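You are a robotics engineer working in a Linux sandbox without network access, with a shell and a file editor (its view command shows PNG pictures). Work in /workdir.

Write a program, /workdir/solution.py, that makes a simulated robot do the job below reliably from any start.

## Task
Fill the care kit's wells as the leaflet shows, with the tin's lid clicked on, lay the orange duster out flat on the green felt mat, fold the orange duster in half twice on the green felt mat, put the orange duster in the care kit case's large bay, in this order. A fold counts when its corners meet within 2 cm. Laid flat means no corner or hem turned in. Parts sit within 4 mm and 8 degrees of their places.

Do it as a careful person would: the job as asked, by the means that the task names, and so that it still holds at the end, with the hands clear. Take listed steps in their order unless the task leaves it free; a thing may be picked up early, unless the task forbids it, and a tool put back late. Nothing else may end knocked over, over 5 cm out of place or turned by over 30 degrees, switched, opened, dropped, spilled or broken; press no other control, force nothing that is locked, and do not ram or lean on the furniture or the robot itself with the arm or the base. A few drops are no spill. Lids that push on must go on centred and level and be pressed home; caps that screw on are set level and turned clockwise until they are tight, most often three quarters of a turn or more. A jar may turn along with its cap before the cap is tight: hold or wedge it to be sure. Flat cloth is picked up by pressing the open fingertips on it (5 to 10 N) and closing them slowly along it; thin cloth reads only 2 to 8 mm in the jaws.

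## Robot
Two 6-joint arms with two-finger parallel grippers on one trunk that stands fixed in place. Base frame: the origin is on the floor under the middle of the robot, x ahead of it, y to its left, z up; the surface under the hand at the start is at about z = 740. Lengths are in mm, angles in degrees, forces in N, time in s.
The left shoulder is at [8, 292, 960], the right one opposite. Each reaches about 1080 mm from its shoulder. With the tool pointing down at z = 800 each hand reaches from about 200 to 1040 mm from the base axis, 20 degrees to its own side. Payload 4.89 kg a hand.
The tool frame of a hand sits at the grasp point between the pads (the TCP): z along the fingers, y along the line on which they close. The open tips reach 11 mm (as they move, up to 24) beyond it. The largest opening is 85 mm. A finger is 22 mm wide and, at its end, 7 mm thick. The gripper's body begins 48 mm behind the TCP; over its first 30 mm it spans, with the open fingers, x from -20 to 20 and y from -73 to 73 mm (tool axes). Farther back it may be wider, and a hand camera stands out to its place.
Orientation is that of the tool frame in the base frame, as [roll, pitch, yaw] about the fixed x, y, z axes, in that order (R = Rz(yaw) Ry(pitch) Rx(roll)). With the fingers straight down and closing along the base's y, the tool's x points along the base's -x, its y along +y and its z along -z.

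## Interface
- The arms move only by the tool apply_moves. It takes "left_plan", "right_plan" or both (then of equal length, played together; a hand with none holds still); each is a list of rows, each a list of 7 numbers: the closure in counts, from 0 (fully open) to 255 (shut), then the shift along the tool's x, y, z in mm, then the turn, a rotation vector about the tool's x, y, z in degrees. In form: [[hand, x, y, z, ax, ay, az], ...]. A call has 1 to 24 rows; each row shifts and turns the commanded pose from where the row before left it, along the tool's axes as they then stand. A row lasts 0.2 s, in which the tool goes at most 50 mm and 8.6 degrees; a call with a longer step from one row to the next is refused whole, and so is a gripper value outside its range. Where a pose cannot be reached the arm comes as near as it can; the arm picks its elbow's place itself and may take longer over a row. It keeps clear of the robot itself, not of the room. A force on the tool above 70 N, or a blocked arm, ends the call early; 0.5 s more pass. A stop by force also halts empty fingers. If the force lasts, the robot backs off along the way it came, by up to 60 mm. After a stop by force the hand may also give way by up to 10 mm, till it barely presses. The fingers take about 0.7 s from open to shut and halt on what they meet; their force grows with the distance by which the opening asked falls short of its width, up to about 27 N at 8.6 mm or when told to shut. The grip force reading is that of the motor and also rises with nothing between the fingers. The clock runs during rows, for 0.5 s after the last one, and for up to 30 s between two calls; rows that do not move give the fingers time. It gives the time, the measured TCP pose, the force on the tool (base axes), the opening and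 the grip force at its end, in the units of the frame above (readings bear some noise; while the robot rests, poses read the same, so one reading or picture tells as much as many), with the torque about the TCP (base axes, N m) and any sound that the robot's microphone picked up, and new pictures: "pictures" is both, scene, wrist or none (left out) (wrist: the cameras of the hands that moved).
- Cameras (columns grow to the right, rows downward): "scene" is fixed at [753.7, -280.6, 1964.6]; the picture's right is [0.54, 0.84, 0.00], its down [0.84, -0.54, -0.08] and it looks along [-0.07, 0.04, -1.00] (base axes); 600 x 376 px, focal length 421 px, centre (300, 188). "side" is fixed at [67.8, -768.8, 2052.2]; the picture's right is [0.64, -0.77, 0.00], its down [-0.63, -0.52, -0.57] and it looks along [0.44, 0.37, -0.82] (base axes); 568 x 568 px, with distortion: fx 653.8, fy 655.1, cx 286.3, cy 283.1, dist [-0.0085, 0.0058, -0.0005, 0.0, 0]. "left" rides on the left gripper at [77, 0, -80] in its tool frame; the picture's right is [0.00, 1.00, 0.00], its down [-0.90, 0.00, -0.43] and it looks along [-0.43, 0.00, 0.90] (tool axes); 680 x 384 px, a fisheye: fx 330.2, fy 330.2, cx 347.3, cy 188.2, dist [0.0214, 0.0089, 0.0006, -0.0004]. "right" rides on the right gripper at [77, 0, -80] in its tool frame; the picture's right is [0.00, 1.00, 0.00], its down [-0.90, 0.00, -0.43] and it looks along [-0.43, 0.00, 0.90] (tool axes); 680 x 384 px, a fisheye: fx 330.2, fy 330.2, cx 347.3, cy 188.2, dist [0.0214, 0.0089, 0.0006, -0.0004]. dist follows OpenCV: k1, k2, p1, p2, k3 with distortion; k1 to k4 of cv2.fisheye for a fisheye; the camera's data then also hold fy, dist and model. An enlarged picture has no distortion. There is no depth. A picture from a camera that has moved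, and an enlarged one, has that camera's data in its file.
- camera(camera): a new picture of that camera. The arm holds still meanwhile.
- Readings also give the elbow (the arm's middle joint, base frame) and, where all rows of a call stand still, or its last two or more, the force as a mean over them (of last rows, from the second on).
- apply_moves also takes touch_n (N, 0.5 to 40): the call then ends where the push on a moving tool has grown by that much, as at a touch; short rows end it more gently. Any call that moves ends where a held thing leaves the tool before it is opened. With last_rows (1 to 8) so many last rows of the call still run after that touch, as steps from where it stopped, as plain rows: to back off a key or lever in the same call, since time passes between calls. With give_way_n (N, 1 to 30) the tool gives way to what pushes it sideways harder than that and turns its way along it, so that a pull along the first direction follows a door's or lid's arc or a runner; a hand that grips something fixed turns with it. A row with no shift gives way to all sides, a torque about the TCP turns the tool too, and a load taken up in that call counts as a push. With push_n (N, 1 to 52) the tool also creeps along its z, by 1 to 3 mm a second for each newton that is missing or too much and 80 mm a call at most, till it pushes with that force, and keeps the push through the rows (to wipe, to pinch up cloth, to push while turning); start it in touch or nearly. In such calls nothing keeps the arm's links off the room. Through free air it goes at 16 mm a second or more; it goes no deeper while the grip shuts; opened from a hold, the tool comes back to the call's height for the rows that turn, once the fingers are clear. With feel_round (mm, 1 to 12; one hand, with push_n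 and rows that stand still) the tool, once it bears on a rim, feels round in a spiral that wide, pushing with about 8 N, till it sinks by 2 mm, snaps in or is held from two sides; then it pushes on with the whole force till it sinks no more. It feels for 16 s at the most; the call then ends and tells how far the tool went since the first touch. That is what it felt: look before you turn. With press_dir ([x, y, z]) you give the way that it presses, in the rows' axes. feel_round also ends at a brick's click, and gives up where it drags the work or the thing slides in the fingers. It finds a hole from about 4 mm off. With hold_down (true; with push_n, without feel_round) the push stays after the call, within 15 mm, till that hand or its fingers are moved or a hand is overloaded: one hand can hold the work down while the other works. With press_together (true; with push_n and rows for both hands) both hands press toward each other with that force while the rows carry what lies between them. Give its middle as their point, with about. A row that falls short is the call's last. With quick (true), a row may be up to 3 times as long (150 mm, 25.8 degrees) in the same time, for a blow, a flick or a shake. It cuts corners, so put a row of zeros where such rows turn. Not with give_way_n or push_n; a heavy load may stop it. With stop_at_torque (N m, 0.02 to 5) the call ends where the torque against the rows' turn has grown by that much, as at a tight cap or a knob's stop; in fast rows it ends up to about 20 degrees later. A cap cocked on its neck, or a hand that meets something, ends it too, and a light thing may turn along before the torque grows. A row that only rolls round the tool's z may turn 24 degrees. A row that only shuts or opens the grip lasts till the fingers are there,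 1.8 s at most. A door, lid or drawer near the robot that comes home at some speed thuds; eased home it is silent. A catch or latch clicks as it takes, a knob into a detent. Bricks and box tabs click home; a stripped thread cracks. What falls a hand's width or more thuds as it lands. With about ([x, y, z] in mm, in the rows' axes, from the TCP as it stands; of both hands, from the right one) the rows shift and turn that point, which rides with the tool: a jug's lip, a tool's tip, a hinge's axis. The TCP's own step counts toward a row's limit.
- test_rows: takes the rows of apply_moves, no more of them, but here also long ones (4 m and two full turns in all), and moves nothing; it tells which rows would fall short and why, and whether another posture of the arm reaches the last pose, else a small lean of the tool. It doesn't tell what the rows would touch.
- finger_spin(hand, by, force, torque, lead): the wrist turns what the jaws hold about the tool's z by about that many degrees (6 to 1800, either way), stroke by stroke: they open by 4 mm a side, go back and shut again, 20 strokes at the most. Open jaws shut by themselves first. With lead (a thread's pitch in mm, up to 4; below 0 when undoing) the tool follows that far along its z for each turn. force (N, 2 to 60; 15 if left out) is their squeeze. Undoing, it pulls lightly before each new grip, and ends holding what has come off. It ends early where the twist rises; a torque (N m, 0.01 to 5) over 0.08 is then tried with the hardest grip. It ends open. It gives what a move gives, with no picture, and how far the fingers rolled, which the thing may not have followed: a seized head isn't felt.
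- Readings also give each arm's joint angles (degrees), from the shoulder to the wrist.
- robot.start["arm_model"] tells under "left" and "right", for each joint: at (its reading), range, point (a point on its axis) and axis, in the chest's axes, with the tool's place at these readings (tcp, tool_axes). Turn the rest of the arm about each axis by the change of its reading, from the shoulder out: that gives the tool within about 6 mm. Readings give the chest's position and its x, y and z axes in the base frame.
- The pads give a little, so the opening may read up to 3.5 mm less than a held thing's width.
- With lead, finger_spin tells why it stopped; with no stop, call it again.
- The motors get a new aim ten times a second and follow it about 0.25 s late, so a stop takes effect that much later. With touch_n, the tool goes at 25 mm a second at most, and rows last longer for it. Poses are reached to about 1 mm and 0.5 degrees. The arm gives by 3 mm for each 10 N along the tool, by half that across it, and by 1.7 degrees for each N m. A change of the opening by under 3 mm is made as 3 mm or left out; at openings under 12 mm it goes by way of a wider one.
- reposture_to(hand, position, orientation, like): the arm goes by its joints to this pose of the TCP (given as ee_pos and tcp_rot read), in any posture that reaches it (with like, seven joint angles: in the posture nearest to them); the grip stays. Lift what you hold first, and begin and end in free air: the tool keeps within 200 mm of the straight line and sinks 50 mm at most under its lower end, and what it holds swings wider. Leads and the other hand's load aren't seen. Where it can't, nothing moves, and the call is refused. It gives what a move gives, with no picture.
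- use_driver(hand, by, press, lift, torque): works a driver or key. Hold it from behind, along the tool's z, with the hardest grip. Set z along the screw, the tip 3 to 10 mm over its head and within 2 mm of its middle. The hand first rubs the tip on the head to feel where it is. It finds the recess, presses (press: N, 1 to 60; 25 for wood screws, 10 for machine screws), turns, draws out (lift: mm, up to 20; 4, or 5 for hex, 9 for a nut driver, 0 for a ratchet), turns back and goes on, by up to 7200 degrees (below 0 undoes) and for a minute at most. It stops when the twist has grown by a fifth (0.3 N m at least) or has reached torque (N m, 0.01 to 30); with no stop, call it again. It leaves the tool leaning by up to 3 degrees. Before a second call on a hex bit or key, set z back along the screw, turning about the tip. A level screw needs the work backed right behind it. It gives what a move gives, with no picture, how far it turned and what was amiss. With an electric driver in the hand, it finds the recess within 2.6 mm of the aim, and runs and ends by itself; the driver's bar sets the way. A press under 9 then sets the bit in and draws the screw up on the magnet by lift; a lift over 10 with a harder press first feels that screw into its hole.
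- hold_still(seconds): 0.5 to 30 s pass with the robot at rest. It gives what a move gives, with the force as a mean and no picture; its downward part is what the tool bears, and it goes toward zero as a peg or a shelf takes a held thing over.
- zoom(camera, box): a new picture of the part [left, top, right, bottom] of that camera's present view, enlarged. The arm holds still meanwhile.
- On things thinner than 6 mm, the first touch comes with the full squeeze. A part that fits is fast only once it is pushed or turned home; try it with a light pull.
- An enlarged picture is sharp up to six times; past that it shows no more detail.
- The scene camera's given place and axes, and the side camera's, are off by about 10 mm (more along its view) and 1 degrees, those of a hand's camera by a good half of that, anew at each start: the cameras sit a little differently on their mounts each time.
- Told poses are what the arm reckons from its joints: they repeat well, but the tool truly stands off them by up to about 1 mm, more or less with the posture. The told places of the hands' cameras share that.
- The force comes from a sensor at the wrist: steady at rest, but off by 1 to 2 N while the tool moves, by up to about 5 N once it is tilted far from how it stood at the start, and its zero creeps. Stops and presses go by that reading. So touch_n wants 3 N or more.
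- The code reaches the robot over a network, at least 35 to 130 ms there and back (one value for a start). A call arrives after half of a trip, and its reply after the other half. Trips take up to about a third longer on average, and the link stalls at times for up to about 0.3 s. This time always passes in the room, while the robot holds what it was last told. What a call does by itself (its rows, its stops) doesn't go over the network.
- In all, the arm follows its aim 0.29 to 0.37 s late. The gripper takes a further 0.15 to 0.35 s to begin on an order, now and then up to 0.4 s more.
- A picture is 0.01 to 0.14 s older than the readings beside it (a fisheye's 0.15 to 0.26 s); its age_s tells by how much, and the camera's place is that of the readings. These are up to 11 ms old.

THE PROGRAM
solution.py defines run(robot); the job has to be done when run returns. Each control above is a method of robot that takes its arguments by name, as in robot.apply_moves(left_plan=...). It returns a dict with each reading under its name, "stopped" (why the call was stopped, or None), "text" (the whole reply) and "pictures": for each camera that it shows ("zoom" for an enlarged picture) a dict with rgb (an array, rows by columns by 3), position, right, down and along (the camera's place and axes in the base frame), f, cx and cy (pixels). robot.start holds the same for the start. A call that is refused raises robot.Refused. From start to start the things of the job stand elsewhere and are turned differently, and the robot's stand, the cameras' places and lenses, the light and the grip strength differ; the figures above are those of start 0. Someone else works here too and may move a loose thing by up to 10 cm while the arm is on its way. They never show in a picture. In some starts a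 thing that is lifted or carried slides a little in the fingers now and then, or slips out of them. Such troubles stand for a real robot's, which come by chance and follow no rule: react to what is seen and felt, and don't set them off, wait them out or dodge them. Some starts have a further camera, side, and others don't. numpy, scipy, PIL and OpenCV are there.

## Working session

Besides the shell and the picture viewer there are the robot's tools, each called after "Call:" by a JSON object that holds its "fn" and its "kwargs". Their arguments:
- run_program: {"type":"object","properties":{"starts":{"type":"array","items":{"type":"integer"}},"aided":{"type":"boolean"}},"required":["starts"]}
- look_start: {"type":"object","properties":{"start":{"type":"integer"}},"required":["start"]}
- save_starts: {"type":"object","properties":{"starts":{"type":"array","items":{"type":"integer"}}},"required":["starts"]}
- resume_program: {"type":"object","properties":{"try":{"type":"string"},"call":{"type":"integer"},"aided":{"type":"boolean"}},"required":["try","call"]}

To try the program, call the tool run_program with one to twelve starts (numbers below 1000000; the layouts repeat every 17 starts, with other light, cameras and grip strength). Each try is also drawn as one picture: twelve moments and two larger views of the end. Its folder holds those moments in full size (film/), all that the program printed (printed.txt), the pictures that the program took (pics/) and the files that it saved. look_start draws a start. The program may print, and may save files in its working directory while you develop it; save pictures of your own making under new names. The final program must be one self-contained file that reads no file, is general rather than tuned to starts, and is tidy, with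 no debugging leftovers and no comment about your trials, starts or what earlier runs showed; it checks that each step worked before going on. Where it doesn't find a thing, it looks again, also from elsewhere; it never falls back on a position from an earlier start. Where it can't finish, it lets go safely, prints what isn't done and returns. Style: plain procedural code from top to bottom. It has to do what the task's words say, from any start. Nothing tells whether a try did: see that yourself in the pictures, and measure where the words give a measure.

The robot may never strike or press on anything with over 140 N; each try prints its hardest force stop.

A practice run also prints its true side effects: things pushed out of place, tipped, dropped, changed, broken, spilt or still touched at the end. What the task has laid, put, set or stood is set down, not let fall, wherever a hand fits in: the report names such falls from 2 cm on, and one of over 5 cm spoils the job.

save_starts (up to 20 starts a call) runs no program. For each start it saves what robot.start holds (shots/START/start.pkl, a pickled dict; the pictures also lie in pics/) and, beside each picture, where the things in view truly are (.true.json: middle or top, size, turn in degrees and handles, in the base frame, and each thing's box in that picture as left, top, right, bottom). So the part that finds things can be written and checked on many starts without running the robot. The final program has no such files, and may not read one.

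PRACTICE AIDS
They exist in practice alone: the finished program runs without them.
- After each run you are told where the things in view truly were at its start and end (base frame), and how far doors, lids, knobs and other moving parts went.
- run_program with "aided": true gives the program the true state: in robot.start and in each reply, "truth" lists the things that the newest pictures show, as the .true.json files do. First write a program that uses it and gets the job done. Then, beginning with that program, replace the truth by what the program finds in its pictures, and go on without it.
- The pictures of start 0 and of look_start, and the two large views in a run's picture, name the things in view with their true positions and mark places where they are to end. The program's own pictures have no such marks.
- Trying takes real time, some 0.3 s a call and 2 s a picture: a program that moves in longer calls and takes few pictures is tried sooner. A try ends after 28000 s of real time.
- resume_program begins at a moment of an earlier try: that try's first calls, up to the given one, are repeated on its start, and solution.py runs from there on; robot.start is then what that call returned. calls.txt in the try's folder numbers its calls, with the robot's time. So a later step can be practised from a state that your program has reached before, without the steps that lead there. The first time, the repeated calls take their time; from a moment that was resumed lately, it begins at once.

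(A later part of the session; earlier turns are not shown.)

```bash
cd /workdir/dev; cat p7_flat.py
```

```text
# ---------------------------------------------------------------- laying the duster flat

DUSTER, CELL, STEP = 270.0, 1.5, 3.0


def redness(picture):
    rgb = colours(picture)
    return (rgb[..., 0] - rgb[..., 1]) / (rgb.sum(-1) + 0.15)


def outline_of(pictures, centre):
    """The duster's outline, counter-clockwise at even steps, and how creased it is just inside each point."""
    cells = grid(centre, (255, 300), CELL)
    views = [top_view([picture], cells, redness) for picture in pictures]
    palest, reddest = np.min([np.where(seen, value, 2) for value, seen in views], 0), np.max([value for value, _ in views], 0)
    least = np.where(on_mat(cells, -5) & (reddest > 0.17), -0.01, np.where(on_table(cells, 4), 0.06, 0.165))
    orange = np.where(in_case(cells, 25), reddest > 0.165, (palest > least) & (palest < 2))
    labels, count = ndimage.label(ndimage.binary_opening(orange & on_table(cells, -15), iterations=2))
    if not count:
        return None
    covered = ndimage.binary_fill_holes(labels == 1 + np.argmax(np.bincount(labels.ravel())[1:]))
    border = max(cv2.findContours(covered.astype(np.uint8), cv2.RETR_EXTERNAL, cv2.CHAIN_APPROX_NONE)[0], key=len)[:, 0]
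    points = ndimage.gaussian_filter1d(cells[border[:, 1], border[:, 0]], 1, axis=0, mode="wrap")
    points = points if area(points) > 0 else points[::-1]
    along = np.concatenate([[0], np.cumsum(np.linalg.norm(np.diff(points, axis=0), axis=1))])
    points = np.column_stack([np.interp(np.arange(0, along[-1], STEP), along, column) for column in points.T])
    shade = [top_view([picture], cells, lambda picture: np.log(colours(picture)[..., 0] + 0.05))[0] for picture in pictures]
    inner = ndimage.binary_erosion(covered, iterations=4)
    slope = np.max([ndimage.gaussian_gradient_magnitude(one, 1) * ndimage.binary_erosion(seen, iterations=4)
                    for one, (_, seen) in zip(shade, views)], 0)
    creased = cv2.blur(np.clip(slope / 0.02 - 0.5, 0, 1) * inner, (41, 41)) / (cv2.blur(1.0 * inner, (41, 41)) + 1e-3)
    W['dbg'] = (cells, covered, slope, inner)
    return points, sample(creased.astype(np.float32), ((points - cells[0, 0]) / CELL)[:, 1::-1])


def area(points):
    return np.cross(points, np.roll(points, -1, 0))[:, 2].sum() / 2


def view_duster():
    """Looks down on the mat with both hands. Returns the duster's outline and its creases."""
    middle, span = pair_of_hands()
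    points = {hand: at_height(middle + (pose(hand)[0] - middle) * max(1, 240 / span), max(CRUISE, pose(hand)[0][2]))
              for hand in HANDS}
    glide({hand: [(point, reaching(hand, point, yaw_of(hand)))] for hand, point in points.items()}, within=25)
    W["grip"].update(left=0.0, right=0.0)
    for ahead, left in ((-125, 0), (-60, 60), (-170, -40)):
        points = {hand: beside_mat(ahead, left + SIDE[hand] * 115, 1050) for hand in HANDS}
        poses = {hand: (point, reaching(hand, point, 0)) for hand, point in points.items()}
        first = half_way_round(poses)
        glide({hand: [first[hand], poses[hand]] for hand in HANDS}, rest=1)
        pictures = [take(hand) for hand in HANDS]
        found = outline_of(pictures, beside_mat(0, 30, MAT_TOP + 3))
        if found is not None and area(found[0]) > 6000:
            show(pictures, *found)
            return found
    raise Unfinished("the duster isn't found")


def directions(vectors):
    return vectors / np.maximum(np.linalg.norm(vectors, axis=-1, keepdims=True), 1e-9)


def bends(outline, leg):
    """The inner angle at each point of the outline, over legs of so many steps, and the direction that halves it."""
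    back, ahead = (directions(np.roll(outline, steps, 0) - outline) for steps in (leg, -leg))
    angle = np.degrees(np.arctan2(np.cross(ahead, back)[:, 2], np.sum(ahead * back, 1))) % 360
    return angle, np.cross(UP, directions(ahead - back))


def pinch_places(outline, creased):
    """For each point of the outline: how much it looks like a corner of one layer, where to pinch it, and the yaw."""
    angle, inward = bends(outline, 14)
    merit = (1 - np.minimum(creased, 0.7)) / (1 + ((angle - 90) / 26) ** 2) / (1 + ((bends(outline, 6)[0] - 95) / 35) ** 2)
    spots = outline + inward * np.clip(12 + 21 / np.tan(np.radians(angle[:, None] / 2)), 12, 46)
    return merit, spots, np.degrees(np.arctan2(inward[:, 1], inward[:, 0]))


def hindrance(spots):
    """What speaks against pinching at these spots: the mat's edge, the table's, the case, or a miss there before."""
    missed = sum(np.linalg.norm((spots - miss)[..., :2], axis=-1) < 25 for miss in W["missed"])
    return -0.3 * ~on_mat(spots, -5) - 5 * ~on_table(spots, 24) - 5 * in_case(spots, 35) - missed


def reachable_yaw(hand, spot, yaw, later=0.0):
    """The yaw nearest to this one, either way round, at which the hand can pinch here and later turn by so much."""
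    middle = azimuth(hand, spot)
    for change in (0, 180, -180, 15, -15, 30, -30):
        turned = middle + wrap(yaw - middle) + change
        if max(abs(turned - middle), abs(turned + later - middle)) < 160 and pinch_pose(hand, spot, turned):
            return turned
    return None


def pair_grips(spots, yaw, pitch=0):
    """The grips of two hands at these spots, closing along the heading yaw; None where the arms can't take them.

    Where there is room, the right hand's camera is turned toward the left hand, away from the case."""
    for sides in ((1, 1), (1, -1)):
        grips, room = {}, np.linalg.norm(spots[0] - spots[1]) - 70 * (sides[1] > 0)
        for hand, spot, side in zip(HANDS, spots, sides):
            grips[hand] = (spot, yaw - 90 * side, pitch * side * SIDE[hand])
            found = pinch_pose(hand, *grips[hand])
            if found is None or abs(grips[hand][1] - azimuth(hand, found[0])) > 168:
                room = -999
                break
            room += 200 * np.sin(np.radians(found[2])) * side * SIDE[hand]
        if room > 150:
            return grips
    return None


def best_hem(outline, creased):
    """The straight stretch of the outline that is most like a whole hem: its merit, its inward direction and the grips."""
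    corners, count, choices = pinch_places(outline, creased)[0], len(outline), []
    inner = np.tan(np.radians(np.clip(bends(outline, 14)[0], 45, 89.9)))
    inset = np.round(np.clip(13 + 45 / inner, 13, 42) / STEP).astype(int)
    for steps in range(48, min(104, count // 2)):
        indices = (np.arange(count)[:, None] + np.arange(steps + 1)) % count
        first, last = indices[:, 0], indices[:, -1]
        chord = outline[last] - outline
        astray = np.abs(np.cross(directions(chord)[:, None], outline[indices] - outline[:, None])[..., 2]).max(1)
        inward = np.cross(UP, directions(outline[indices[:, -9]] - outline[indices[:, 8]]))
        spots = outline[np.column_stack([first + inset, last - inset[last]]) % count] + 31 * inward[:, None]
        merit = (corners + corners[last] - astray / 50 - creased[indices].mean(1) + hindrance(spots).sum(1)
                 - np.minimum(np.abs(np.linalg.norm(chord, axis=1) - 266) / 90, 0.6))
        fit = np.linalg.norm(spots[:, 1] - spots[:, 0], axis=1) > 90
        choices += [(merit[index], inward[index], spots[index]) for index in np.flatnonzero(fit)]
    for merit, inward, spots in sorted(choices, key=lambda choice: -choice[0])[:800]:
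        for ordered in (spots, spots[::-1]):
            line = ordered[0] - ordered[1]
            yaw = wrap(bearing(line) - 90)
            grips = abs(yaw) < 97 and pair_grips(ordered, yaw, 12 * (np.linalg.norm(line) < 160))
            if grips:
                return merit, inward, grips
    return -9, None, None


def over_mat(*ways):
    return [(beside_mat(ahead, 35, z), 0, 0) for ahead, z in ways]


def bring_back(hands):
    """Draws the duster onto the mat and lets it go there, after a move that was cut short."""
    note("BRING BACK")
    lift(hands, 1060 - W["aim"][hands[0]][0][2])
    for ahead, z in ((-150, 1060), (60, 790)):
        points = {hand: beside_mat(ahead, 35 + 80 * SIDE[hand] * (len(hands) - 1), z) for hand in hands}
        glide({hand: [(point, reaching(hand, point, yaw_of(hand)))] for hand, point in points.items()}, within=25)
    let_go(hands)


def area_ahead():
    """How much of the mat ahead of the hands the duster covers, in square mm."""
    cells = grid(beside_mat(33, 35, MAT_TOP + 3), (140, 200), 4.0)
    pictures = [take(hand) for hand in HANDS]
    note("ahead", 16 * np.sum((top_view(pictures, cells, redness)[0] > 0.06) & ~in_case(cells, 10))); cl()
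    return 16 * np.sum((top_view(pictures, cells, redness)[0] > 0.06) & ~in_case(cells, 10))


def lay_by_hem(inward, grips):
    """Lifts the duster by a hem, pulls that taut, and draws each face over the mat in turn, which opens the other hem.

    If enough of it then lies on the mat to hold it there, it lets the held hem hang over the table's edge and slides
    the duster in, which opens that one too."""
    if not pinch(grips, inward):
        W["missed"] += [grip[0] for grip in grips.values()]
        return let_go(HANDS)
    yaw, span = grips["left"][1] + 90, pair_of_hands()[1]
    middle = at_height(link_hands(yaw), 860) + 40 * inward
    ways = [(middle, yaw, 0), (at_height((middle + beside_mat(-100, 35, 0)) / 2, 1020), 0.7 * yaw, 0), *over_mat((-110, 1060))]
    if together(ways, step=35):
        return bring_back(HANDS)
    glide({hand: [(W["aim"][hand][0] + SIDE[hand] * vec(0, 330 - span, 0) / 2, W["aim"][hand][1])] for hand in HANDS},
          step=4, touch_n=3.5)
    taut = pair_of_hands()[1] - 6
    W["link"] = {hand: (vec(0, SIDE[hand] * taut / 2, 0), W["link"][hand][1]) for hand in HANDS}
    note("stretch", yaw, inward @ heading(yaw), span, taut)
    for ways in (over_mat((-265, 1060), (-265, 880)), over_mat((-200, 870), (100, 880), (170, 960), (180, 1040), (180, 1040)),
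                 over_mat((-50, 810), (-140, 795), (-140, 795))):
        if together(ways, step=35):
            return bring_back(HANDS)
    long_enough = area_ahead() > 24000
    together(over_mat((-200, 785), (-255, 770)) if long_enough else over_mat((-150, 770)), step=35)
    let_go(HANDS)
    if long_enough:
        outline = view_duster()[0]
        ahead, left, _ = (outline - W["mat"]).T
        slide(outline, vec(100 - np.percentile(ahead, 85), 28 - (left.min() + left.max()) / 2, 0))


def slide(outline, travel):
    """Presses on the duster's two leading corners and slides it along the mat."""
    course = 90 * np.round(bearing(travel) / 90)
    outward = [heading(course + turn) for turn in (45, -45)]
    spots = [outline[np.argmax(outline @ way)] - 30 * way for way in outward]
    line = spots[0] - spots[1]
    if np.linalg.norm(line) < 130:
        return
    poses = {}
    for hand, spot in zip(HANDS, spots if line @ (-0.5, 1, 0) > 0 else spots[::-1]):
        W["grip"][hand] = counts(12)
        axes = max((leant(hand, at_height(end, 775), down(0), 32) for end in (spot, spot + travel)), key=lean_of)
        poses[hand] = tips_on(spot, axes, 12, 2 + 9 * abs(axes[2, 1]))
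    if hover(poses):
        touch_down(HANDS)
        glide({hand: [(point, axes)] * 2 + [(point + travel, axes)] for hand, (point, axes) in W["aim"].items()}, step=10, push_n=8)
        note("slid", travel, force("left"), force("right"), pose("left")[0] - W["mat"], pose("right")[0] - W["mat"])
    lift(HANDS, 70, step=25)


def lay_by_corner(outline, creased):
    """Lifts the duster by its likeliest corner, so that it falls out of its folds, and draws it over the mat."""
    merits, spots, yaws = pinch_places(outline, creased)
    ways = [beside_mat(*way) for way in ((-265, 170, 1110), (-265, 170, 830), (-190, 125, 795), (55, -25, 785), (65, -30, 770))]
    hands = HANDS if np.linalg.norm((ways[0] - W["base"]["left"])[:2]) < 400 else HANDS[::-1]
    for index, hand in itertools.product(np.argsort(-merits - hindrance(spots)), hands):
        spot, yaw = spots[index], reachable_yaw(hand, spots[index], yaws[index])
        if yaw is not None:
            break
    note("corner", hand, merits[index])
    park(other(hand), spot)
    if not pinch({hand: (spot, yaw, 0)}):
        W["missed"].append(spot)
        return let_go([hand])
    inward, middle = heading(yaws[index]), azimuth(hand, W["mat"])
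    course = middle + np.clip(wrap(-30 + yaw - yaws[index] - middle), -140, 140)
    if (sweep(hand, [at_height(spot + 30 * inward, 880), at_height(spot + 40 * inward, 1110)], yaw, step=35)
            or sweep(hand, ways[:1], course, rest=2) or sweep(hand, ways[1:], course, step=35)):
        return bring_back([hand])
    let_go([hand])


def smooth_corner(outline, corners):
    """Pins the duster with one finger, and strokes its bluntest corner outward with the other. Tells whether it could."""
    gaps = np.linalg.norm(outline - corners[:, None], axis=2).min(1)
    outward = unit(corners[gaps.argmax()] - corners.mean(0))
    spot = corners[gaps.argmax()] - (2 * gaps.max() + 16) * outward
    hand = max(HANDS, key=lambda hand: slack(hand, spot, down(0)))
    yaw = nearest_yaw(hand, spot, bearing(outward) + 90)
    ends = [pinch_pose(hand, spot + by * outward, yaw, 0, 12) for by in (0, 32)]
    found = all(ends) and pinch_pose(hand, spot, yaw, max(ends[0][2], ends[1][2], key=abs), 12)
    if not found:
        return False
    park(other(hand), spot)
    W["grip"][hand] = counts(12)
    if hover({hand: found[:2]}):
        stroke([hand], outward, 72)
    lift([hand], 70, step=25)
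    note("smoothed", hand, gaps)
    return True


def fit_corners(outline):
    """The corners of the four-sided figure that fits the outline, and how far the outline strays from it."""
    box = cv2.boxPoints(cv2.minAreaRect(outline[:, :2].astype(np.float32)))
    corners = np.column_stack([box, np.full(4, outline[0, 2])])
    corners = corners if area(corners) > 0 else corners[::-1]
    for _ in range(3):
        sides = directions(np.roll(corners, -1, 0) - corners)
        offsets = np.cross(sides[:, None], outline - corners[:, None])[..., 2]
        lines = []
        for side in range(4):
            own = outline[np.abs(offsets).argmin(0) == side, :2]
            if len(own) < 5:
                return corners, 99.0
            dx, dy, x, y = cv2.fitLine(own.astype(np.float32), cv2.DIST_HUBER, 2, 0.01, 0.01).ravel()
            lines.append(np.cross((x, y, 1), (x + dx, y + dy, 1)))
        crossings = np.cross(np.roll(lines, 1, 0), lines)
        corners[:, :2] = crossings[:, :2] / (crossings[:, 2:] + 1e-9)
    missing = np.linalg.norm(outline - corners[:, None], axis=2).min(1)
    return corners, max(np.abs(offsets).min(0).max(), missing.max())


def side_lengths(corners):
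    return np.linalg.norm(np.roll(corners, -1, 0) - corners, axis=1)


def measure_duster():
    """The duster's corners, its sides from the shortest to the longest, and how far it is from four-sided."""
    corners, astray = fit_corners(view_duster()[0])
    note("measured", np.sort(side_lengths(corners)), astray)
    return corners, np.sort(side_lengths(corners)), astray


def lay_flat():
    """Works the duster till it lies open on the mat. Returns its corners."""
    W["missed"], W["in the way"], shares, strokes = [], obstacles(), [], 0
    for _ in range(ROUNDS):
        outline, creased = view_duster()
        corners, astray = fit_corners(outline)
        share, missed = area(outline) / DUSTER ** 2, len(W["missed"])
        note("flat?", share, side_lengths(corners), astray)
        play_room = MAT_HALF - 10 - np.ptp(corners, axis=0).max() / 2
        if side_lengths(corners).min() > DUSTER - 14 and astray < 28 and play_room > -4:
            if not on_mat(corners, 2).all():
                goal = W["mat"] + np.clip(vec(-35, 28, 0), -abs(play_room), abs(play_room))
                slide(outline, (goal - corners.mean(0)) * (1, 1, 0))
                continue
            if astray < (11 if strokes < 6 else 19):
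                return corners
            strokes += 1
            if strokes % 3 and smooth_corner(outline, corners):
                continue
        merit, inward, grips = best_hem(outline, creased)
        note("hem", merit)
        stuck = len(shares) > 2 and share < min(max(shares[:-2]) + 0.03, 0.6)
        if share > 0.3 and merit > -0.9 and not stuck and (shares or share > 0.45):
            lay_by_hem(inward, grips)
            shares.append(share)
        else:
            lay_by_corner(outline, creased)
            shares = [0.0]
        W["missed"] = W["missed"] if len(W["missed"]) > missed else []
    view_duster()
    raise Unfinished("the duster doesn't come to lie flat")
```

```bash
cd /workdir/dev; cat p3_mat.py p9_main.py c1.py f1.py dbg.py; cat mock.py; cat /tmp/a.py; cat rows.py
```

```text
# ---------------------------------------------------------------- seeing the mat and the case

TABLE, MAT_TOP, MAT_HALF = 740.0, 742.0, 184.8
# The case in its own axes: x across it, y from the wells toward the large bay, z up from its underside.
FLOOR, FOAM, RIM = 6.0, 20.0, 26.0
CASE = (0.0, 0.0, 95.0, 169.0)
INSERT = (0.0, -87.7, 88.0, 74.9)
BAY = (0.0, 78.0, 87.0, 83.0)
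WELLS = {"tin": (-52.6, -124.4, 27, 27), "brush": (37.0, -132.8, 41, 16.5), "slicker": (34.3, -86.9, 43, 12),
         "eraser": (22.5, -40.3, 10, 20), "dauber": (65.2, -39.4, 15.4, 15.4), "dye": (-19.3, -40.9, 14.4, 14.4),
         "oil": (-64.3, -54.7, 16.9, 16.9)}


def colours(picture):
    """The picture with its colour cast and exposure evened out, so that the table is mid grey."""
    gain = W["gain"].get(picture["camera"], np.ones(3) / 255)
    return cv2.GaussianBlur(picture["rgb"].astype(np.float32), (3, 3), 0.6) * gain.astype(np.float32)


def greenness(rgb):
    return (rgb[..., 1] - np.maximum(rgb[..., 0], rgb[..., 2])) / (rgb[..., 1] + 0.05)


def placed(place, points):
    """Points of a thing in the base frame; its place is x, y, z and yaw."""
    return place[:3] + np.asarray(points, float) @ spin(UP, place[3]).T


def rectangle(box, z, spacing):
    """Points along the sides of a level rectangle (middle x, y and half sizes), and the outward direction at each."""
    points, outward = [], []
    for side in range(4):
        out, across = heading(90 * side), heading(90 * side + 90)
        depth, length = box[2 + side % 2], box[3 - side % 2] - 3
        for place in np.linspace(-length, length, int(2 * length / spacing) + 2):
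            points.append(vec(box[0], box[1], z) + depth * out + place * across)
            outward.append(out)
    return np.array(points), np.array(outward)


def outlines(thing, picture):
    """A thing's edges in its own axes, their outward directions, and a picture that gets darker across them."""
    rgb = colours(picture)
    if thing == "mat":
        return [(*rectangle((0, 0, MAT_HALF, MAT_HALF), 0, 6), 2 * np.maximum(-0.02, greenness(rgb)) * rgb[..., 1])]
    eye = (picture["position"] - W["case"][:3]) @ spin(UP, W["case"][3])
    wells = [rectangle(box, FOAM, 4) for name, box in WELLS.items() if name not in W["filled"]]
    points, outward = rectangle(INSERT, RIM, 4)
    behind_rim = np.sum((eye - points) * outward, 1) > -10
    inner = [np.vstack(both) for both in zip((points[behind_rim], outward[behind_rim]), *wells)]
    points, outward = rectangle(CASE, RIM, 6)
    over_rim = np.sum((eye - points) * outward, 1) < 0
    return [(*inner, -np.log(rgb[..., 0] + 0.03)), (points[over_rim], outward[over_rim], 2 * np.minimum(0.2, rgb[..., 0] - rgb[..., 2]))]


def find_edges(picture, feature, points, outward, reach):
    """Where the feature falls most steeply across an outline: which points, their pixels and normals."""
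    middle = project(picture, points)
    tangent = project(picture, points + np.cross(UP, outward)) - middle
    normal = tangent[:, ::-1] * (1, -1) / np.maximum(np.linalg.norm(tangent, axis=1, keepdims=True), 1e-9)
    normal *= np.sign(np.sum(normal * (project(picture, points + outward) - middle), 1, keepdims=True))
    steps = np.arange(-reach - 2, reach + 2.1, 0.5)
    pixels = middle[:, None] + steps[:, None] * normal[:, None]
    profile = sample(feature, pixels)
    fall = profile[:, :-6] - profile[:, 6:]
    rows, best = np.arange(len(points)), fall[:, 1:-1].argmax(1) + 1
    before, peak, after = (fall[rows, best + k] for k in (-1, 0, 1))
    place = steps[best + 3] + 0.25 * (after - before) / np.maximum(2 * peak - before - after, 1e-6)
    good = (peak > 0.08) & (peak >= np.maximum(before, after)) & in_view(picture, pixels[rows, best + 3])
    return good, (middle + place[:, None] * normal)[good], normal[good]


def fit_outlines(sights, reaches, remount=False):
    """Fits the places of the mat and the case, and on request the camera's mount, to their edges.

    A sight is a thing's name and a picture. Returns the share of the edges in view that fit."""
    hand = sights[0][1]["camera"]
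    start = np.concatenate([W["mount"].get(hand, np.zeros(6)), W["mat place"], W["case"]])
    spread = np.concatenate([vec(8, 8, 8, 1, 1, 1) * remount, (30, 30, 0, 2), (4, 4, 0.5 * remount, 2)])
    slots = {"mat": slice(6, 10), "case": slice(10, 14)}
    models = [(slots[thing], picture, *outline) for thing, picture in sights for outline in outlines(thing, picture)]

    def misses(change):
        values = start + change * spread
        return np.concatenate([change] + [
            np.sum((project(picture, placed(values[slot], points[good]), values[:6]) - pixels) * normal, 1)
            for (slot, picture, points, _, _), (good, pixels, normal) in zip(models, edges)])

    change, values = np.zeros(14), start
    for reach in reaches:
        edges, in_sight = [], 0
        for slot, picture, points, outward, feature in models:
            points, outward = placed(values[slot], points), outward @ spin(UP, values[slot][3]).T
            edges.append(find_edges(picture, feature, points, outward, reach))
            in_sight += in_view(picture, project(picture, points)).sum()
        change = least_squares(misses, change, loss="cauchy", f_scale=max(0.4, reach / 8), max_nfev=20).x
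        values = start + change * spread
        W["mount"][hand] = values[:6]
    W["mat place"], W["case"] = values[slots["mat"]], values[slots["case"]]
    W["mat"] = W["mat place"][:3]
    return np.sum(np.abs(misses(change)[14:]) < 1.2) / max(in_sight, 60)


def top_view(pictures, cells, feature):
    """The mean over the pictures of a feature at these points, and whether any of them shows the point."""
    total, views = 0.0, 0
    for picture in pictures:
        pixels = project(picture, cells)
        seen = in_view(picture, pixels)
        total, views = total + seen * sample(feature(picture).astype(np.float32), pixels), views + seen
    return total / np.maximum(views, 1), views > 0


def search_mat(pictures):
    """The middle of the green square that these pictures show, or None."""
    cells = grid(vec(700, 0, MAT_TOP), (600, 800), 8.0)
    green = np.minimum(1.0, 1.5 * top_view(pictures, cells, lambda picture: greenness(colours(picture)) > 0.14)[0])
    side = int(2 * MAT_HALF / 8)
    inside = cv2.blur(green, (side, side))
    score = 2 * inside * side ** 2 - cv2.blur(green, (side + 8, side + 8)) * (side + 8) ** 2
    best = np.unravel_index(score.argmax(), score.shape)
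    return cells[best] if inside[best] > 0.45 else None


def balance(camera, pictures):
    """Takes a camera's colour cast and exposure from the table round the mat."""
    points = W["mat"] + rectangle((0, 0, MAT_HALF + 20, MAT_HALF + 20), 0, 8)[0]
    table = np.vstack([sample(p["rgb"], project(p, points))[in_view(p, project(p, points))] for p in pictures])
    grey = table[np.ptp(table, axis=1) < 0.3 * table.max(1)]
    if len(grey) > 20:
        W["gain"][camera] = 0.5 / np.median(grey, 0)


def search_case(pictures):
    """The place of the dark insert with the light bay beside it, or None."""
    def contrast(picture):
        rgb = colours(picture)
        dark = (rgb.max(-1) < 0.4) & (rgb[..., 0] > rgb[..., 1]) & (rgb[..., 1] - rgb[..., 2] < 0.045)
        return 1.0 * dark - ((rgb[..., 1] > 0.4) & (rgb[..., 1] > 1.15 * rgb[..., 2]) & (rgb[..., 0] > rgb[..., 1]))

    cells = grid(at_height(W["mat"] - (0, 330, 0), TABLE + FOAM), (360, 420), 4.0)
    view = top_view(pictures, cells, contrast)[0].astype(np.float32)
    best = (0.0, None)
    for yaw in range(0, 360, 4):
        x, y, _ = np.moveaxis(grid(np.zeros(3), 196, 4.0) @ spin(UP, yaw), -1, 0)
        insert = (np.abs(x) < INSERT[2]) & (np.abs(y - INSERT[1]) < INSERT[3])
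        pattern = np.float32(2.0 * insert - ((np.abs(x) < 95) & (np.abs(y) < 169)))
        score = cv2.filter2D(view, -1, pattern, borderType=cv2.BORDER_CONSTANT) / np.abs(pattern).sum()
        peak = np.unravel_index(score.argmax(), score.shape)
        if score[peak] > best[0]:
            best = (score[peak], vec(*cells[peak][:2], TABLE, yaw))
    W['dbg']=best[0]
    return best[1] if best[0] > 0.4 else None


# ---------------------------------------------------------------- the job

def find_things(robot):
    """Finds the mat and the case, and fits the hand cameras' mounts to them."""
    find_mat(robot)
    park("right")
    calibrate("left")
    park("left")
    pictures = calibrate("right")
    find_case()
    sights = [("mat", picture) for picture in pictures] + [("case", look_into_case(turn)) for turn in (0, -90, 90)]
    fit_outlines(sights, (7, 4, 2, 2), remount=True)
ROUNDS=10; TRIES=1; BACKS=0
import os
def variant(tag):
    for k in range(100):
        try:
            os.mkdir(f'/workdir/dev/var/{tag}{k}'); return k
        except FileExistsError: pass
put0=put_in_bay; fold0=fold_second
def put_in_bay(corners):
    global EDGE
    EDGE=(180,-90)[variant('e')//2%2]; log('EDGE',EDGE); put0(corners)
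def fold_second(corners):
    global STROKES
    STROKES=([HANDS],[("right",),("left",)])[variant('s')%2]; log('STROKES',STROKES); fold0(corners)
def take_back(*a): pass
def run(robot):
    dbegin(robot); log('wall',time.strftime('%X'))
    try:
        find_things(robot)
        dump('W',{k:W[k] for k in('case','mount','gain','mat','mat place')})
        fold_and_stow()
        log('ALL DONE')
    except Unfinished as e: log('UNFINISHED',e)
    except Exception:
        import traceback; log(traceback.format_exc())
    log('wall',time.strftime('%X'))
ROUNDS=9; TRIES=2
def run(robot):
    dbegin(robot); log('wall',time.strftime('%X'))
    try:
        find_things(robot)
        for name in SHAPES: fill(name)
        log('KIT DONE',time.strftime('%X'), W['robot'].n, W['reply']['clock'])
        pickle.dump({k:v for k,v in W.items() if k in('mount','gain','case','filled','parts','clicks','tin','mat','mat place')},open('state.pkl','wb'))
        fold_and_stow()
        log('ALL DONE')
    except Unfinished as e: log('UNFINISHED',e)
    except Exception:
        import traceback; log(traceback.format_exc())
    finally: pickle.dump(W.get('keep'),open('keep.pkl','wb'))
    log('wall',time.strftime('%X'))


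# ---- debug helpers
import time, pickle, json
from PIL import Image
T0=time.time()
LOG=open('log.txt','w')
def log(*a): print(*a,file=LOG,flush=True)
class Spy:
    def __init__(s,robot): s.r=robot; s.start=robot.start; s.Refused=robot.Refused; s.n=0; keep(robot.start)
    def __getattr__(s,name):
        f=getattr(s.r,name)
        def g(**k):
            r=f(**k); s.n+=1; keep(r); return r
        return g
def dump(tag,o): pickle.dump(o,open(f"{tag}{W.get('nsave',0):02d}.pkl",'wb'))
def truth(name): return W['truth'][name]
def keep(r):
    for t in r.get('truth') or []: W.setdefault('truth',{})[t['name']]=t
def dbegin(robot):
    if 'arm_model' not in robot.start: robot.start['arm_model']=pickle.load(open('/workdir/shots/0/start.pkl','rb'))['arm_model']
    begin(Spy(robot))
    W['wide']={c:dict(p,camera=c) for c,p in robot.start['pictures'].items() if c not in HANDS and c!='zoom'}
def save(tag,im):
    W['nsave']=W.get('nsave',0)+1
    Image.fromarray(im).save(f"d{W['nsave']:02d}_{tag}.png")
def enlarge(camera, centre, half):
    whole = W["wide"][camera]
    pixels = project(whole, grid(centre, half, 2 * half).reshape(-1, 3))
    rows, columns = whole["rgb"].shape[:2]
    low, high = np.maximum(pixels.min(0), 0), np.minimum(pixels.max(0), (columns, rows))
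    return take(camera, [*low, *high])
def snap(cam,tag,box=None):
    p=take(cam,box); save(tag,p['rgb']); return p
def topview(tag,cam='scene',half=260):
    c=np.array(truth('green felt mat')['top'])
    p=enlarge(cam,c,half)
    if cam!='scene': save(tag,p['rgb']); return p
    im=sample(p['rgb'],project(p,grid(c,half,1.25)))[::-1,::-1].copy()
    t=truth('orange duster')
    for i,k in enumerate(t['own_corners']):
        q=on_level(p,project(p,k),c[2])
        u,v=(half-(q[1]-c[1]))/1.25,(half-(q[0]-c[0]))/1.25
        cv2.putText(im,str(i),(int(u)-4,int(v)+4),0,0.4,(0,0,255),1)
    save(tag,im); return p
def st(tag=''):
    r=W['reply']
    log(f"[{time.time()-T0:.0f}s/{r['clock']} #{W['robot'].n}] {tag}", (r['stopped'] or '')[:60], *[f"{h[0]}: {np.round(pose(h)[0],1)} gap {gap(h)} F {force(h)}" for h in HANDS])
def cl(tag=''):
    t=truth('orange duster'); c=np.array(t['own_corners'])
    log('   cloth',tag,c.astype(int).tolist(),'open',t['lies_open'],'top',t['top_z'],'sides',np.round(np.linalg.norm(c-np.roll(c,-1,0),axis=1)))
    return c
FULL=dict(tin='beeswax tin',lid='beeswax tin lid',brush='buffing brush',slicker='edge slicker',eraser='suede eraser',dauber='wool dauber',dye='leather dye bottle',oil='leather oil bottle')
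np.set_printoptions(suppress=True,linewidth=200,precision=1)
def note(tag,*a):
    o=[]
    for x in a:
        if isinstance(x,dict): save(tag.replace(' ','')+('_'+a[0][:8] if isinstance(a[0],str) else ''),x['rgb']); dump('keep',(tag,str(a[0])[:9],{k:v for k,v in x.items() if k not in('likeness','evidence','fingers')},{k:W.get(k) for k in('case','hold','mount','gain','mat')},list(W['filled']),pose(x['camera']) if x['camera'] in HANDS else None))
        elif isinstance(x,np.ndarray) and x.ndim==3 and x.dtype==np.uint8: save(tag.replace(' ',''),x)
        else: o.append(round(float(x),2) if isinstance(x,(float,np.floating)) else x)
    r=W['reply']; t=W.get('truth',{}).get(FULL.get(a[0]) if a and isinstance(a[0],str) else None)
    log(f"[{time.time()-T0:.0f}/{r['clock']:.0f} #{W['robot'].n}]",tag,*o,'|',(r['stopped'] or '')[:50],'| gap',gap('left'),gap('right'),*(['| true',t['centre'],t['yaw'],t['tilt']] if t and tag in('survey','inspect','hover','filled','hold','close','LOST','fallen','picked fallen') else []))
def show(pictures,outline,creased):
    cells,covered,slope,inner=W['dbg']
    im=top_view(pictures,cells,lambda p:p['rgb'][...,0])[0]
    rgb=np.dstack([top_view(pictures,cells,lambda p:colours(p)[...,k])[0] for k in range(3)])
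    im=np.clip(rgb*255,0,255).astype(np.uint8).copy()
    def px(p): q=(np.array(p,float)-cells[0,0])/CELL; return (int(round(q[1])),int(round(q[0])))
    W.setdefault('missed',[]); m=pinch_places(outline,creased)[0]
    hm,side,grips=best_hem(outline,creased)
    for spot,yaw,_ in (grips or {}).values(): cv2.line(im,px(spot+22*heading(yaw+90)),px(spot-22*heading(yaw+90)),(0,255,255),2)
    for p,c in zip(outline,creased): cv2.circle(im,px(p),0,(255,255,255))
    t=W.get('truth',{}).get('orange duster')
    if t:
        for k in t['own_corners']: cv2.circle(im,px(k),3,(0,0,255),1)
    im=im[::-1,::-1].copy()
    for i in range(len(m)):
        if m[i]>0.15 and m[i]>=m[np.arange(i-8,i+9)%len(m)].max():
            u,v=px(outline[i]); cv2.putText(im,f'{m[i]:.1f}',(im.shape[1]-u,im.shape[0]-v),0,0.45,(255,255,0),1)
    if t: cv2.putText(im,f"{t['lies_open']} a{area(outline)/270**2:.2f} h{hm:.1f} e{fit_corners(outline)[1]:.0f}",(5,330),0,0.6,(255,255,255),2)
    if W.get('offline'): return im
    save('top',im)
    dump('view',dict(pictures=[{k:v for k,v in p.items() if k not in('likeness','evidence','fingers')} for p in pictures],truth=t,W={k:W.get(k) for k in('case','mount','gain','mat')}))
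    if t: cl()
def cl(tag=''):
    if 'orange duster' not in W.get('truth',{}): return
    t=truth('orange duster'); c=np.array(t['own_corners'])
    log('   cloth',tag,(c-W['mat']).astype(int).tolist(),'open',t['lies_open'],'top',t['top_z']-742,'sides',np.round(np.linalg.norm(c-np.roll(c,-1,0),axis=1)),'diag',np.round(np.linalg.norm(c[:2]-c[2:],axis=1)))
    return c
def crop(h): return take(h,[190,110,500,340])
def big(h): return take(h,[170,60,520,384])
exec(open('/workdir/dev/off.py').read())
import os; os.makedirs('/tmp/mock',exist_ok=True); os.chdir('/tmp/mock')
exec(open('/workdir/dev/dbg.py').read())
class Mock:
    Refused=RuntimeError
    def __init__(s,start,pics):
        s.start=start; s.r={k:v for k,v in start.items() if k!='pictures'}; s.pics=pics; s.n=0; s.worst={}; s.r['clock']=0
    def apply_moves(s,**k):
        for h in HANDS:
            rows=k.get(h+'_plan')
            if rows is None: continue
            assert 1<=len(rows)<=24
            p=np.array(s.r[h+'_ee_pos'],float); R=Rotation.from_euler('xyz',s.r[h+'_tcp_rot'],degrees=True).as_matrix()
            for row in rows:
                lim=3 if k.get('quick') else 1
                assert 0<=row[0]<=255 and np.linalg.norm(row[1:4])<=50*lim and np.linalg.norm(row[4:])<=8.6*lim,row
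                p=p+R@row[1:4]; R=R@Rotation.from_rotvec(row[4:],degrees=True).as_matrix()
                sl=slack(h,p,R)
                if sl<3: print('REACH',h,(p-W['mat']).round(),round(sl))
            s.r[h+'_ee_pos']=p; s.r[h+'_tcp_rot']=Rotation.from_matrix(R).as_euler('xyz',degrees=True)
            s.r[h+'_finger_gap']=max(2.0,float(np.interp(row[0],[0,40,80,120,160,200,241,255],[85,72.4,58.4,45.2,32.4,18.5,4,0])))
        s.r['clock']+=1; s.r['stopped']=None; s.r['text']=''
        return dict(s.r)
    def camera(s,camera): return dict(s.r,pictures={camera:s.pics[camera]})
def mock(n=2):
    D,T,start=loadcal(n); keepW={k:W[k] for k in('mount','gain','mat','case','mat place')}
    dbegin(Mock(start,{h:[d for d in D if d['camera']==h and d['tag']=='cal'][0] for h in HANDS})); W.update(keepW); W['truth']=T
def square(c,yaw,hx=130,hy=130):
    k=c+np.array([(hx,hy,0),(-hx,hy,0),(-hx,-hy,0),(hx,-hy,0)])@spin(UP,yaw).T
    return k,np.vstack([np.linspace(a,b,int(np.linalg.norm(a-b)/3),endpoint=False) for a,b in zip(k,np.roll(k,-1,0))])
exec(open('/workdir/dev/mock.py').read())
import glob, traceback
ROUNDS=3; TRIES=1; EDGE=180; STROKES=[("right",),("left",)]
def show(*a): pass
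def cl(*a): pass
def big(*a): pass
mock(2)
n=0
for f in sorted(glob.glob('/workdir/runs/020_start*/views.pkl')):
    V=pickle.load(open(f,'rb'))
    for v in V[1:2]:
        W.update(v['W']); W['missed']=[]; W['mat place']=vec(*W['mat'],0)
        W['filled']=list(SHAPES); W['parts']={}
        W['robot'].r.pics={p['camera']:p for p in v['pictures']}
        t=time.time()
        try:
            W["in the way"]=obstacles()
            outline,creased=view_duster()
            merit,inward,grips=best_hem(outline,creased)
            print(f.split('/')[3],W['mat'],round(area(outline)/270**2,2),round(merit,2),flush=True)
            if grips: lay_by_hem(inward,grips)
        except Exception: traceback.print_exc()
    n+=1
    for c in range(4):
        k,o=square(beside_mat(-35,25,745),5,135,135)
        o=o[np.linalg.norm(o-k[c],axis=1)>18]
        view_duster(); print('smooth',smooth_corner(o,k),end=' ')
    print('fold1');view_duster(); fold_first(k)
    k,o=square(beside_mat(max(-85,522-W["mat"][0]),42,745),0,68,135)
    print('fold2');view_duster(); fold_second(k)
    k,o=square(beside_mat(-85,110,745),0,68,68)
    print('bay');view_duster(); put_in_bay(k); duster_at_case()
import sys,glob
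from PIL import Image, ImageDraw
out,h,pat=sys.argv[1],int(sys.argv[2]),sys.argv[3]
rows=[]
for d in sys.argv[4:]:
    r=[]
    for f in sorted(sum([glob.glob(f'{d}/{p}') for p in pat.split(',')],[])):
        im=Image.open(f).convert('RGB'); im=im.resize((im.width*h//im.height,h),Image.LANCZOS)
        ImageDraw.Draw(im).text((3,3),d.split('/')[-1]+' '+f.split('/')[-1][:-4],fill=(255,0,255)); r.append(im)
    cur=[];w=0
    for im in r:
        if w+im.width>2040: rows.append(cur);cur=[];w=0
        cur.append(im);w+=im.width
    if cur: rows.append(cur)
M=Image.new('RGB',(max(sum(i.width for i in r) for r in rows),h*len(rows)))
for j,r in enumerate(rows):
    x=0
    for im in r: M.paste(im,(x,j*h)); x+=im.width
M.save(out)
```

```bash
cd /workdir; ls runs | grep 048; d=$(ls -d runs/048_start35 runs/048_start1 runs/048_start18 2>/dev/null | head -1); echo $d; grep -n "slid" $d/log.txt | head -5 | cut -c1-300; grep -n -i "force" $d/calls.txt | head; ls $d | head -50; sed -n 1,3p $d/calls.txt | cut -c1-400
```

```text
048_start0
048_start1
048_start10
048_start13
048_start15
048_start16
048_start22
048_start27
048_start3
048_start33
048_start5
048_start6
runs/048_start1
47:[1081/271 #135] slid [143.5  -3.2   0. ] [-0.8 -1.1  3.2] [ 1.  -0.5  1.3] [-54.7 138.9  25.4] [-49.5 -82.1  25.7] | stopped in row 6 (left hand): the force on the too | gap 12.1 12.4
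57:[1315/322 #163] slid [131.5 -10.3   0. ] [-0.6  1.3  0.1] [ 0.  -0.2  2.9] [-47.7 152.6  25.9] [-33.2 -75.6  25.4] | stopped in row 6 (left hand): the force on the too | gap 12.8 12.4
67:[1556/372 #191] slid [140.5 -14.    0. ] [-1.6  0.3  1.7] [-0.3  0.1  2.6] [-59.8 154.2  25.5] [-50.9 -69.6  25.4] | stopped in row 5 (left hand): the force on the too | gap 11.5 12.1
77:[1801/422 #219] slid [130.5 -14.    0. ] [-0.9  0.   0.9] [ 0.8 -0.3  1. ] [-62.7 159.1  25.7] [-46.5 -69.   25.7] | stopped in row 4 (left hand): the force on the too | gap 12.4 12.4
87:[2035/472 #247] slid [143.5 -14.8   0. ] [-0.1  0.   0.4] [-0.3 -0.5  3.1] [-74.8 162.8  25.8] [-53.6 -65.4  25.5] | stopped in row 5 (left hand): the force on the too | gap 12.8 12.4
W00.pkl
calls.txt
d01_top.png
d02_top.png
d03_top.png
d04_top.png
d05_top.png
d06_top.png
d07_top.png
d08_top.png
d09_top.png
d10_top.png
d11_top.png
d12_top.png
d13_top.png
d14_top.png
d15_top.png
d16_top.png
d17_top.png
d18_top.png
d19_top.png
d20_top.png
film
film.png
log.txt
pics
printed.txt
solution.py
view01.pkl
view02.pkl
view03.pkl
view04.pkl
view05.pkl
view06.pkl
view07.pkl
view08.pkl
view09.pkl
view10.pkl
view11.pkl
view12.pkl
view13.pkl
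view14.pkl
view15.pkl
view16.pkl
view17.pkl
view18.pkl
view19.pkl
view20.pkl
1 2.2 s apply_moves
2 4.5 s apply_moves
3 4.6 s camera
```

```bash
cd /workdir/dev; cat p4_parts.py | sed -n 1,213p
```

```text
# ---------------------------------------------------------------- seeing the parts

# Redness, yellowness and lightness of each colour, and how much each of them varies.
PALETTE = {
    "table": (0, 0, 0, 0.012, 0.012, 0.35), "mat": (-0.11, 0.08, -0.3, 0.015, 0.012, 0.2),
    "duster": (0.21, 0.15, -0.1, 0.045, 0.03, 0.45), "floor": (0.14, 0.09, -0.4, 0.03, 0.02, 0.4),
    "pine": (0.08, 0.13, 0.35, 0.03, 0.03, 0.25),
    "steel": (0.01, 0.015, -0.3, 0.02, 0.02, 0.5), "wax": (0.05, 0.17, 0.3, 0.03, 0.045, 0.17),
    "shade": (-0.08, 0.06, -1.0, 0.05, 0.035, 0.35), "green": (-0.13, 0.09, -0.3, 0.03, 0.022, 0.25),
    "print": (-0.05, 0.04, 0.15, 0.03, 0.02, 0.25), "bristles": (0.02, 0.015, -1.65, 0.03, 0.02, 0.4),
    "rosewood": (0.235, 0.07, -0.25, 0.05, 0.018, 0.35), "ebony": (0.08, 0.025, -0.95, 0.02, 0.012, 0.3, 0.035, 0, -0.3, 0.013, 0.012, 0.25),
    "band": (0.08, 0.08, 0.05, 0.022, 0.028, 0.28), "shadow": (0, 0, -0.7, 0.013, 0.013, 0.3),
    "blue": (-0.11, -0.15, -0.2, 0.03, 0.035, 0.45), "wool": (0.025, 0.04, -0.35, 0.02, 0.02, 0.35),
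    "beech": (0.1, 0.11, -0.05, 0.03, 0.022, 0.35), "red": (0.35, 0.02, -0.8, 0.11, 0.02, 0.3),
    "label": (0.025, 0.04, -0.1, 0.02, 0.02, 0.35), "black": (0.01, -0.01, -0.75, 0.015, 0.015, 0.5),
    "amber": (0.13, 0.24, -0.15, 0.035, 0.05, 0.35), "white": (0.005, -0.005, 0.55, 0.015, 0.02, 0.18),
}
SURROUNDINGS = ("table", "shadow", "mat", "duster", "floor")

# Each shape is a stack of layers: colour, bottom, top, half length at the bottom and at the top, and
# for those that are not round also half width and place along the length.
SHAPES = {
    "tin": [("steel", 0, 23, 26, 26), ("steel", 23, 30, 24.5, 24.5), ("wax", 30, 30, 23.3, 23.3)],
    "lid": [("shade", 0, 9, 26.2, 26.2), ("green", 9, 9, 26, 26), ("print", 9, 9, 21.2, 21.2),
            ("green", 9, 9, 19.6, 19.6), ("print", 9, 9, 14, 14)],
    "brush": [("bristles", 0, 15.5, 40, 40, 15.5, 0), ("rosewood", 16, 30, 40, 39.5, 15.3, 0)],
    "slicker": [("ebony", 1, 27, 42, 42, 11, 0)] + [("band", 27, 28, 1.7, 1.7, 11.2, 14 * k) for k in range(-2, 3)],
    "eraser": [("blue", 0, 33.5, 19, 19, 9, 0)],
    "dauber": [("wool", 0, 12, 14.3, 14.3), ("beech", 12, 20, 13.3, 13), ("beech", 20, 26, 13, 9),
               ("beech", 26, 50, 8.5, 9.5)],
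    "dye": [("red", 0, 16, 13.5, 13.5), ("label", 16, 38, 13.7, 13.7), ("red", 38, 46, 13.5, 13.5),
            ("red", 46, 54, 13.5, 8), ("black", 55, 68, 10.3, 10.2)],
    "oil": [("amber", 0, 19, 16, 16), ("label", 19, 43, 16.2, 16.2), ("amber", 43, 53, 16, 16),
            ("amber", 53, 61, 16, 8.5), ("white", 62.5, 76, 10.5, 10.4)],
}
HALLMARKS = {"tin": {"wax": 30}, "lid": {"print": 9, "green": 9}, "brush": {"rosewood": 26},
             "slicker": {"ebony": 24, "band": 27}, "eraser": {"blue": 26}, "dauber": {"beech": 30},
             "dye": {"red": 46}, "oil": {"amber": 52}}


def likeness(tints, colour):
    """The probability density of each tint under a colour of the palette."""
    return np.mean([(1 + np.square((tints - mean) / spread).sum(-1) / 8) ** -5.5 / spread.prod()
                    for mean, spread in np.float32(PALETTE[colour]).reshape(-1, 2, 3)], 0)


def evidence(picture, colour):
    """For each pixel, from -1 to 1: how much more it looks like this colour than like the surroundings."""
    if "evidence" not in picture:
        red, green, blue = np.moveaxis(colours(picture), -1, 0)
        total = red + green + blue + 0.15
        tints = np.dstack([(red - green) / total, (green - blue) / total, np.log(total / 1.65)])
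        likes = {name: likeness(tints, name) for name in PALETTE}
        shares = {name: 1 / 3 if name in SURROUNDINGS else 1 / 25 for name in PALETTE}
        rivals = 40 + sum(likes[name] * shares[name] for name in PALETTE)
        picture["evidence"] = {name: np.float16(np.clip(np.log(like / (rivals - like * shares[name])) / 3, -1, 1))
                               for name, like in likes.items()}
    return np.float32(picture["evidence"][colour]) * (fingers(picture) == 0)


def skeleton(name):
    """For each layer of a shape, points round its bottom and its top, in the part's own axes."""
    turn = np.radians(np.arange(7.5, 360, 15))
    ring = np.column_stack([np.cos(turn), np.sin(turn)])
    layers = []
    for _, bottom, top, low, high, *box in SHAPES[name]:
        cuts = [np.sign(ring) * (half - 1.5, box[0] - 1.5) + 1.5 * ring + (box[1], 0) if box else half * ring
                for half in (low, high)]
        layers.append(np.column_stack([np.vstack(cuts), np.repeat((bottom, top), len(ring))]))
    return np.array(layers)


def is_round(name):
    return len(SHAPES[name][0]) == 5


def window(picture, name, points):
    """What is needed to compare a part with the picture near these points, or None if they are out of view."""
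    pixels = project(picture, points.reshape(-1, 3))
    if in_view(picture, pixels).mean() < 0.3:
        return None
    size = np.ptp(pixels, axis=0).max()
    scale = float(np.clip(200 / size, 1.5, 4))
    corner = pixels.min(0) - 0.35 * size
    columns, rows = np.int32((np.ptp(pixels, axis=0) + 0.7 * size) * scale)
    zoom = np.array([[scale, 0, -scale * corner[0]], [0, scale, -scale * corner[1]]])
    maps = [evidence(picture, layer[0]) for layer in SHAPES[name]]
    maps.append(np.maximum(0, np.max([evidence(picture, colour) for colour in HALLMARKS[name]], 0)))
    maps = np.array([cv2.warpAffine(image, zoom, (columns, rows)).ravel() for image in maps])
    return dict(picture=picture, corner=corner, scale=scale, shape=(rows, columns), maps=maps)


def agreement(view, points):
    """Paints a part's layers, far ones first, and sums the evidence that each finds for its colour."""
    canvas = np.zeros(view["shape"], np.uint8)
    pixels = np.int32((project(view["picture"], points) - view["corner"]) * view["scale"] * 16)
    cv2.polylines(canvas, [cv2.convexHull(pixels.reshape(-1, 2))], True, len(points) + 1, len(canvas) // 10, shift=4)
    rise = unit(points[0, -1] - points[0, points.shape[1] // 2 - 1])
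    for layer in range(len(points))[::1 if (view["picture"]["position"] - points[-1].mean(0)) @ rise > 0 else -1]:
        cv2.fillConvexPoly(canvas, cv2.convexHull(pixels[layer]), layer + 1, shift=4)
    covered = np.flatnonzero(canvas)
    layers = canvas.ravel()[covered] - 1
    areas = np.bincount(layers, minlength=len(points) + 1) + 1
    means = np.bincount(layers, view["maps"][layers, covered], len(points) + 1) / areas
    return np.average(means[:-1], weights=np.sqrt(areas[:-1])) - means[-1]


def fit_part(name, pictures, foot, axes, freedoms, first=4.0, last=0.2):
    """Shifts and turns a part along the given freedoms till it agrees best with the pictures.

    A freedom is a shift in mm and a rotation vector in degrees. Returns the score, the foot and the axes."""
    bones = skeleton(name)
    views = [view for view in (window(p, name, foot + bones @ axes.T) for p in pictures) if view]
    if not views:
        return -1.0, foot, axes

    def score(place, turn):
        allowance = 0.17 if name == "lid" else 0  # its green is close to the mat's, which weakens the evidence
        return allowance + np.mean([agreement(view, place + bones @ turn.T) for view in views])

    best, step = score(foot, axes), first
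    while step >= last:
        before = best
        for freedom, way in itertools.product(np.array(freedoms, float), (step, -step)):
            turn = spin(freedom[3:], way) @ axes
            place = foot + way * freedom[:3] + (axes - turn)[:, 2] * SHAPES[name][-1][2] / 2
            value = score(place, turn)
            if value > best:
                best, foot, axes = value, place, turn
        if best == before:
            step /= 2
    return best, foot, axes


def sliding(name):
    return [(1, 0, 0, 0, 0, 0), (0, 1, 0, 0, 0, 0)] + ([] if is_round(name) else [(0, 0, 0, 0, 0, 2)])


def on_mat(point, margin=0.0):
    return np.abs(point - W["mat"])[..., :2].max(-1) < MAT_HALF + margin


def on_table(point, margin=0.0):
    """Whether a place lies on the open part of the table: past its near edge and short of the leaflet."""
    ahead, left = np.moveaxis(point - W["mat"], -1, 0)[:2]
    return (ahead > margin - 222) & (left < 600 - margin) & ((ahead < 88 - margin) | (left < 205 - margin))


def in_case(point, margin=0.0):
    local = (point - W["case"][:3]) @ spin(UP, W["case"][3])
    return (np.abs(local[..., 0]) < CASE[2] + margin) & (np.abs(local[..., 1]) < CASE[3] + margin)


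def grounded(point):
    """The point under this one on the table, the mat or the inside of the case."""
    if in_case(point, -6):
        return at_height(point, W["case"][2] + (FLOOR if (point - W["case"][:3]) @ heading(W["case"][3] + 90) > -9 else FOAM))
    return at_height(point, MAT_TOP if on_mat(point) else TABLE)


def likely_places(name, pictures, centre, half, height=None):
    """The places in a stretch of the table where a part's colours show most; the case is left out unless a height is given."""
    votes = 1.0
    for colour, usual in HALLMARKS[name].items():
        cells = grid(at_height(centre, TABLE + (height or usual)), half, 3.0)
        view = top_view(pictures, cells, lambda picture: np.maximum(evidence(picture, colour), 0))[0]
        votes = votes * cv2.GaussianBlur(view, (0, 0), SHAPES[name][0][3] / 8 + 1)
    votes = votes * on_table(cells) * (height is not None or ~in_case(cells, 5))
    peaks = np.argwhere((votes == ndimage.maximum_filter(votes, 11)) & (votes > 0.15 * votes.max()))
    return [cells[peak] for peak in sorted(map(tuple, peaks), key=lambda peak: -votes[peak])[:5]]


def search_part(name, pictures, centre, half):
    """The best match for an upright part in a stretch of the table: score, foot and axes."""
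    matches = [(-1.0, centre, np.eye(3))]
    for place in likely_places(name, pictures, centre, half):
        tries = [fit_part(name, pictures, grounded(place), spin(UP, yaw), sliding(name), 7, 3)
                 for yaw in ([0] if is_round(name) else range(0, 180, 30))]
        _, foot, axes = max(tries, key=lambda match: match[0])
        along = [(*axes[:, 0], 0, 0, 0)]
        score, foot, axes = fit_part(name, pictures, grounded(foot), axes, along + sliding(name), 14, 0.8)
        if on_table(foot, -4) and not in_case(foot):
            matches.append((score, foot, axes))
    return max(matches, key=lambda match: match[0])


def search_fallen(name, pictures, centre, half):
    """The best match for a part that may lie any way up and on anything: score, foot and axes."""
    height = SHAPES[name][-1][2]
    postures = [spin(UP, yaw) for yaw in ([0] if is_round(name) else range(0, 180, 30))]
    postures += [spin(UP, yaw) @ spin((1, 0, 0), 90) for yaw in range(0, 360, 30) if height > 10]
    postures += [spin(UP, yaw) @ spin((0, 1, 0), 90) for yaw in range(0, 180, 30) if name == "eraser"]
    level, free = np.eye(6)[[0, 1, 5]] * (1, 1, 1, 2, 2, 2), np.eye(6) * (1, 1, 1, 3, 3, 3)
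    matches = [(-1.0, centre, np.eye(3))]
    for place, axes in itertools.product(likely_places(name, pictures, centre, half, 25)[:3], postures):
        foot = at_height(place - axes[:, 2] * height / 2, grounded(place)[2] - (skeleton(name) @ axes.T)[..., 2].min())
        matches.append(fit_part(name, pictures, foot, axes, level, 8, 2))
    matches = [fit_part(name, pictures, foot, axes, level, 2) for _, foot, axes in sorted(matches, key=lambda match: -match[0])[:4]]
    leaning = [fit_part(name, pictures, foot, axes, free, 4, 0.4) for _, foot, axes in matches if len(pictures) > 1]
    matches += [(score - 0.1, foot, axes) for score, foot, axes in leaning]
    return max(matches, key=lambda match: match[0] + 0.05 * match[2][2, 2])


def behind(picture, parts):
    """The picture with these parts (name, foot and axes of each) blanked out like the fingers."""
    mask = fingers(picture).copy()
    for name, foot, axes in parts:
        hull = cv2.convexHull(project(picture, foot + skeleton(name).reshape(-1, 3) @ axes.T).astype(np.int32))
        cv2.fillConvexPoly(mask, hull, 255)
        cv2.polylines(mask, [hull], True, 255, 15)
    return dict(picture, fingers=mask)
```

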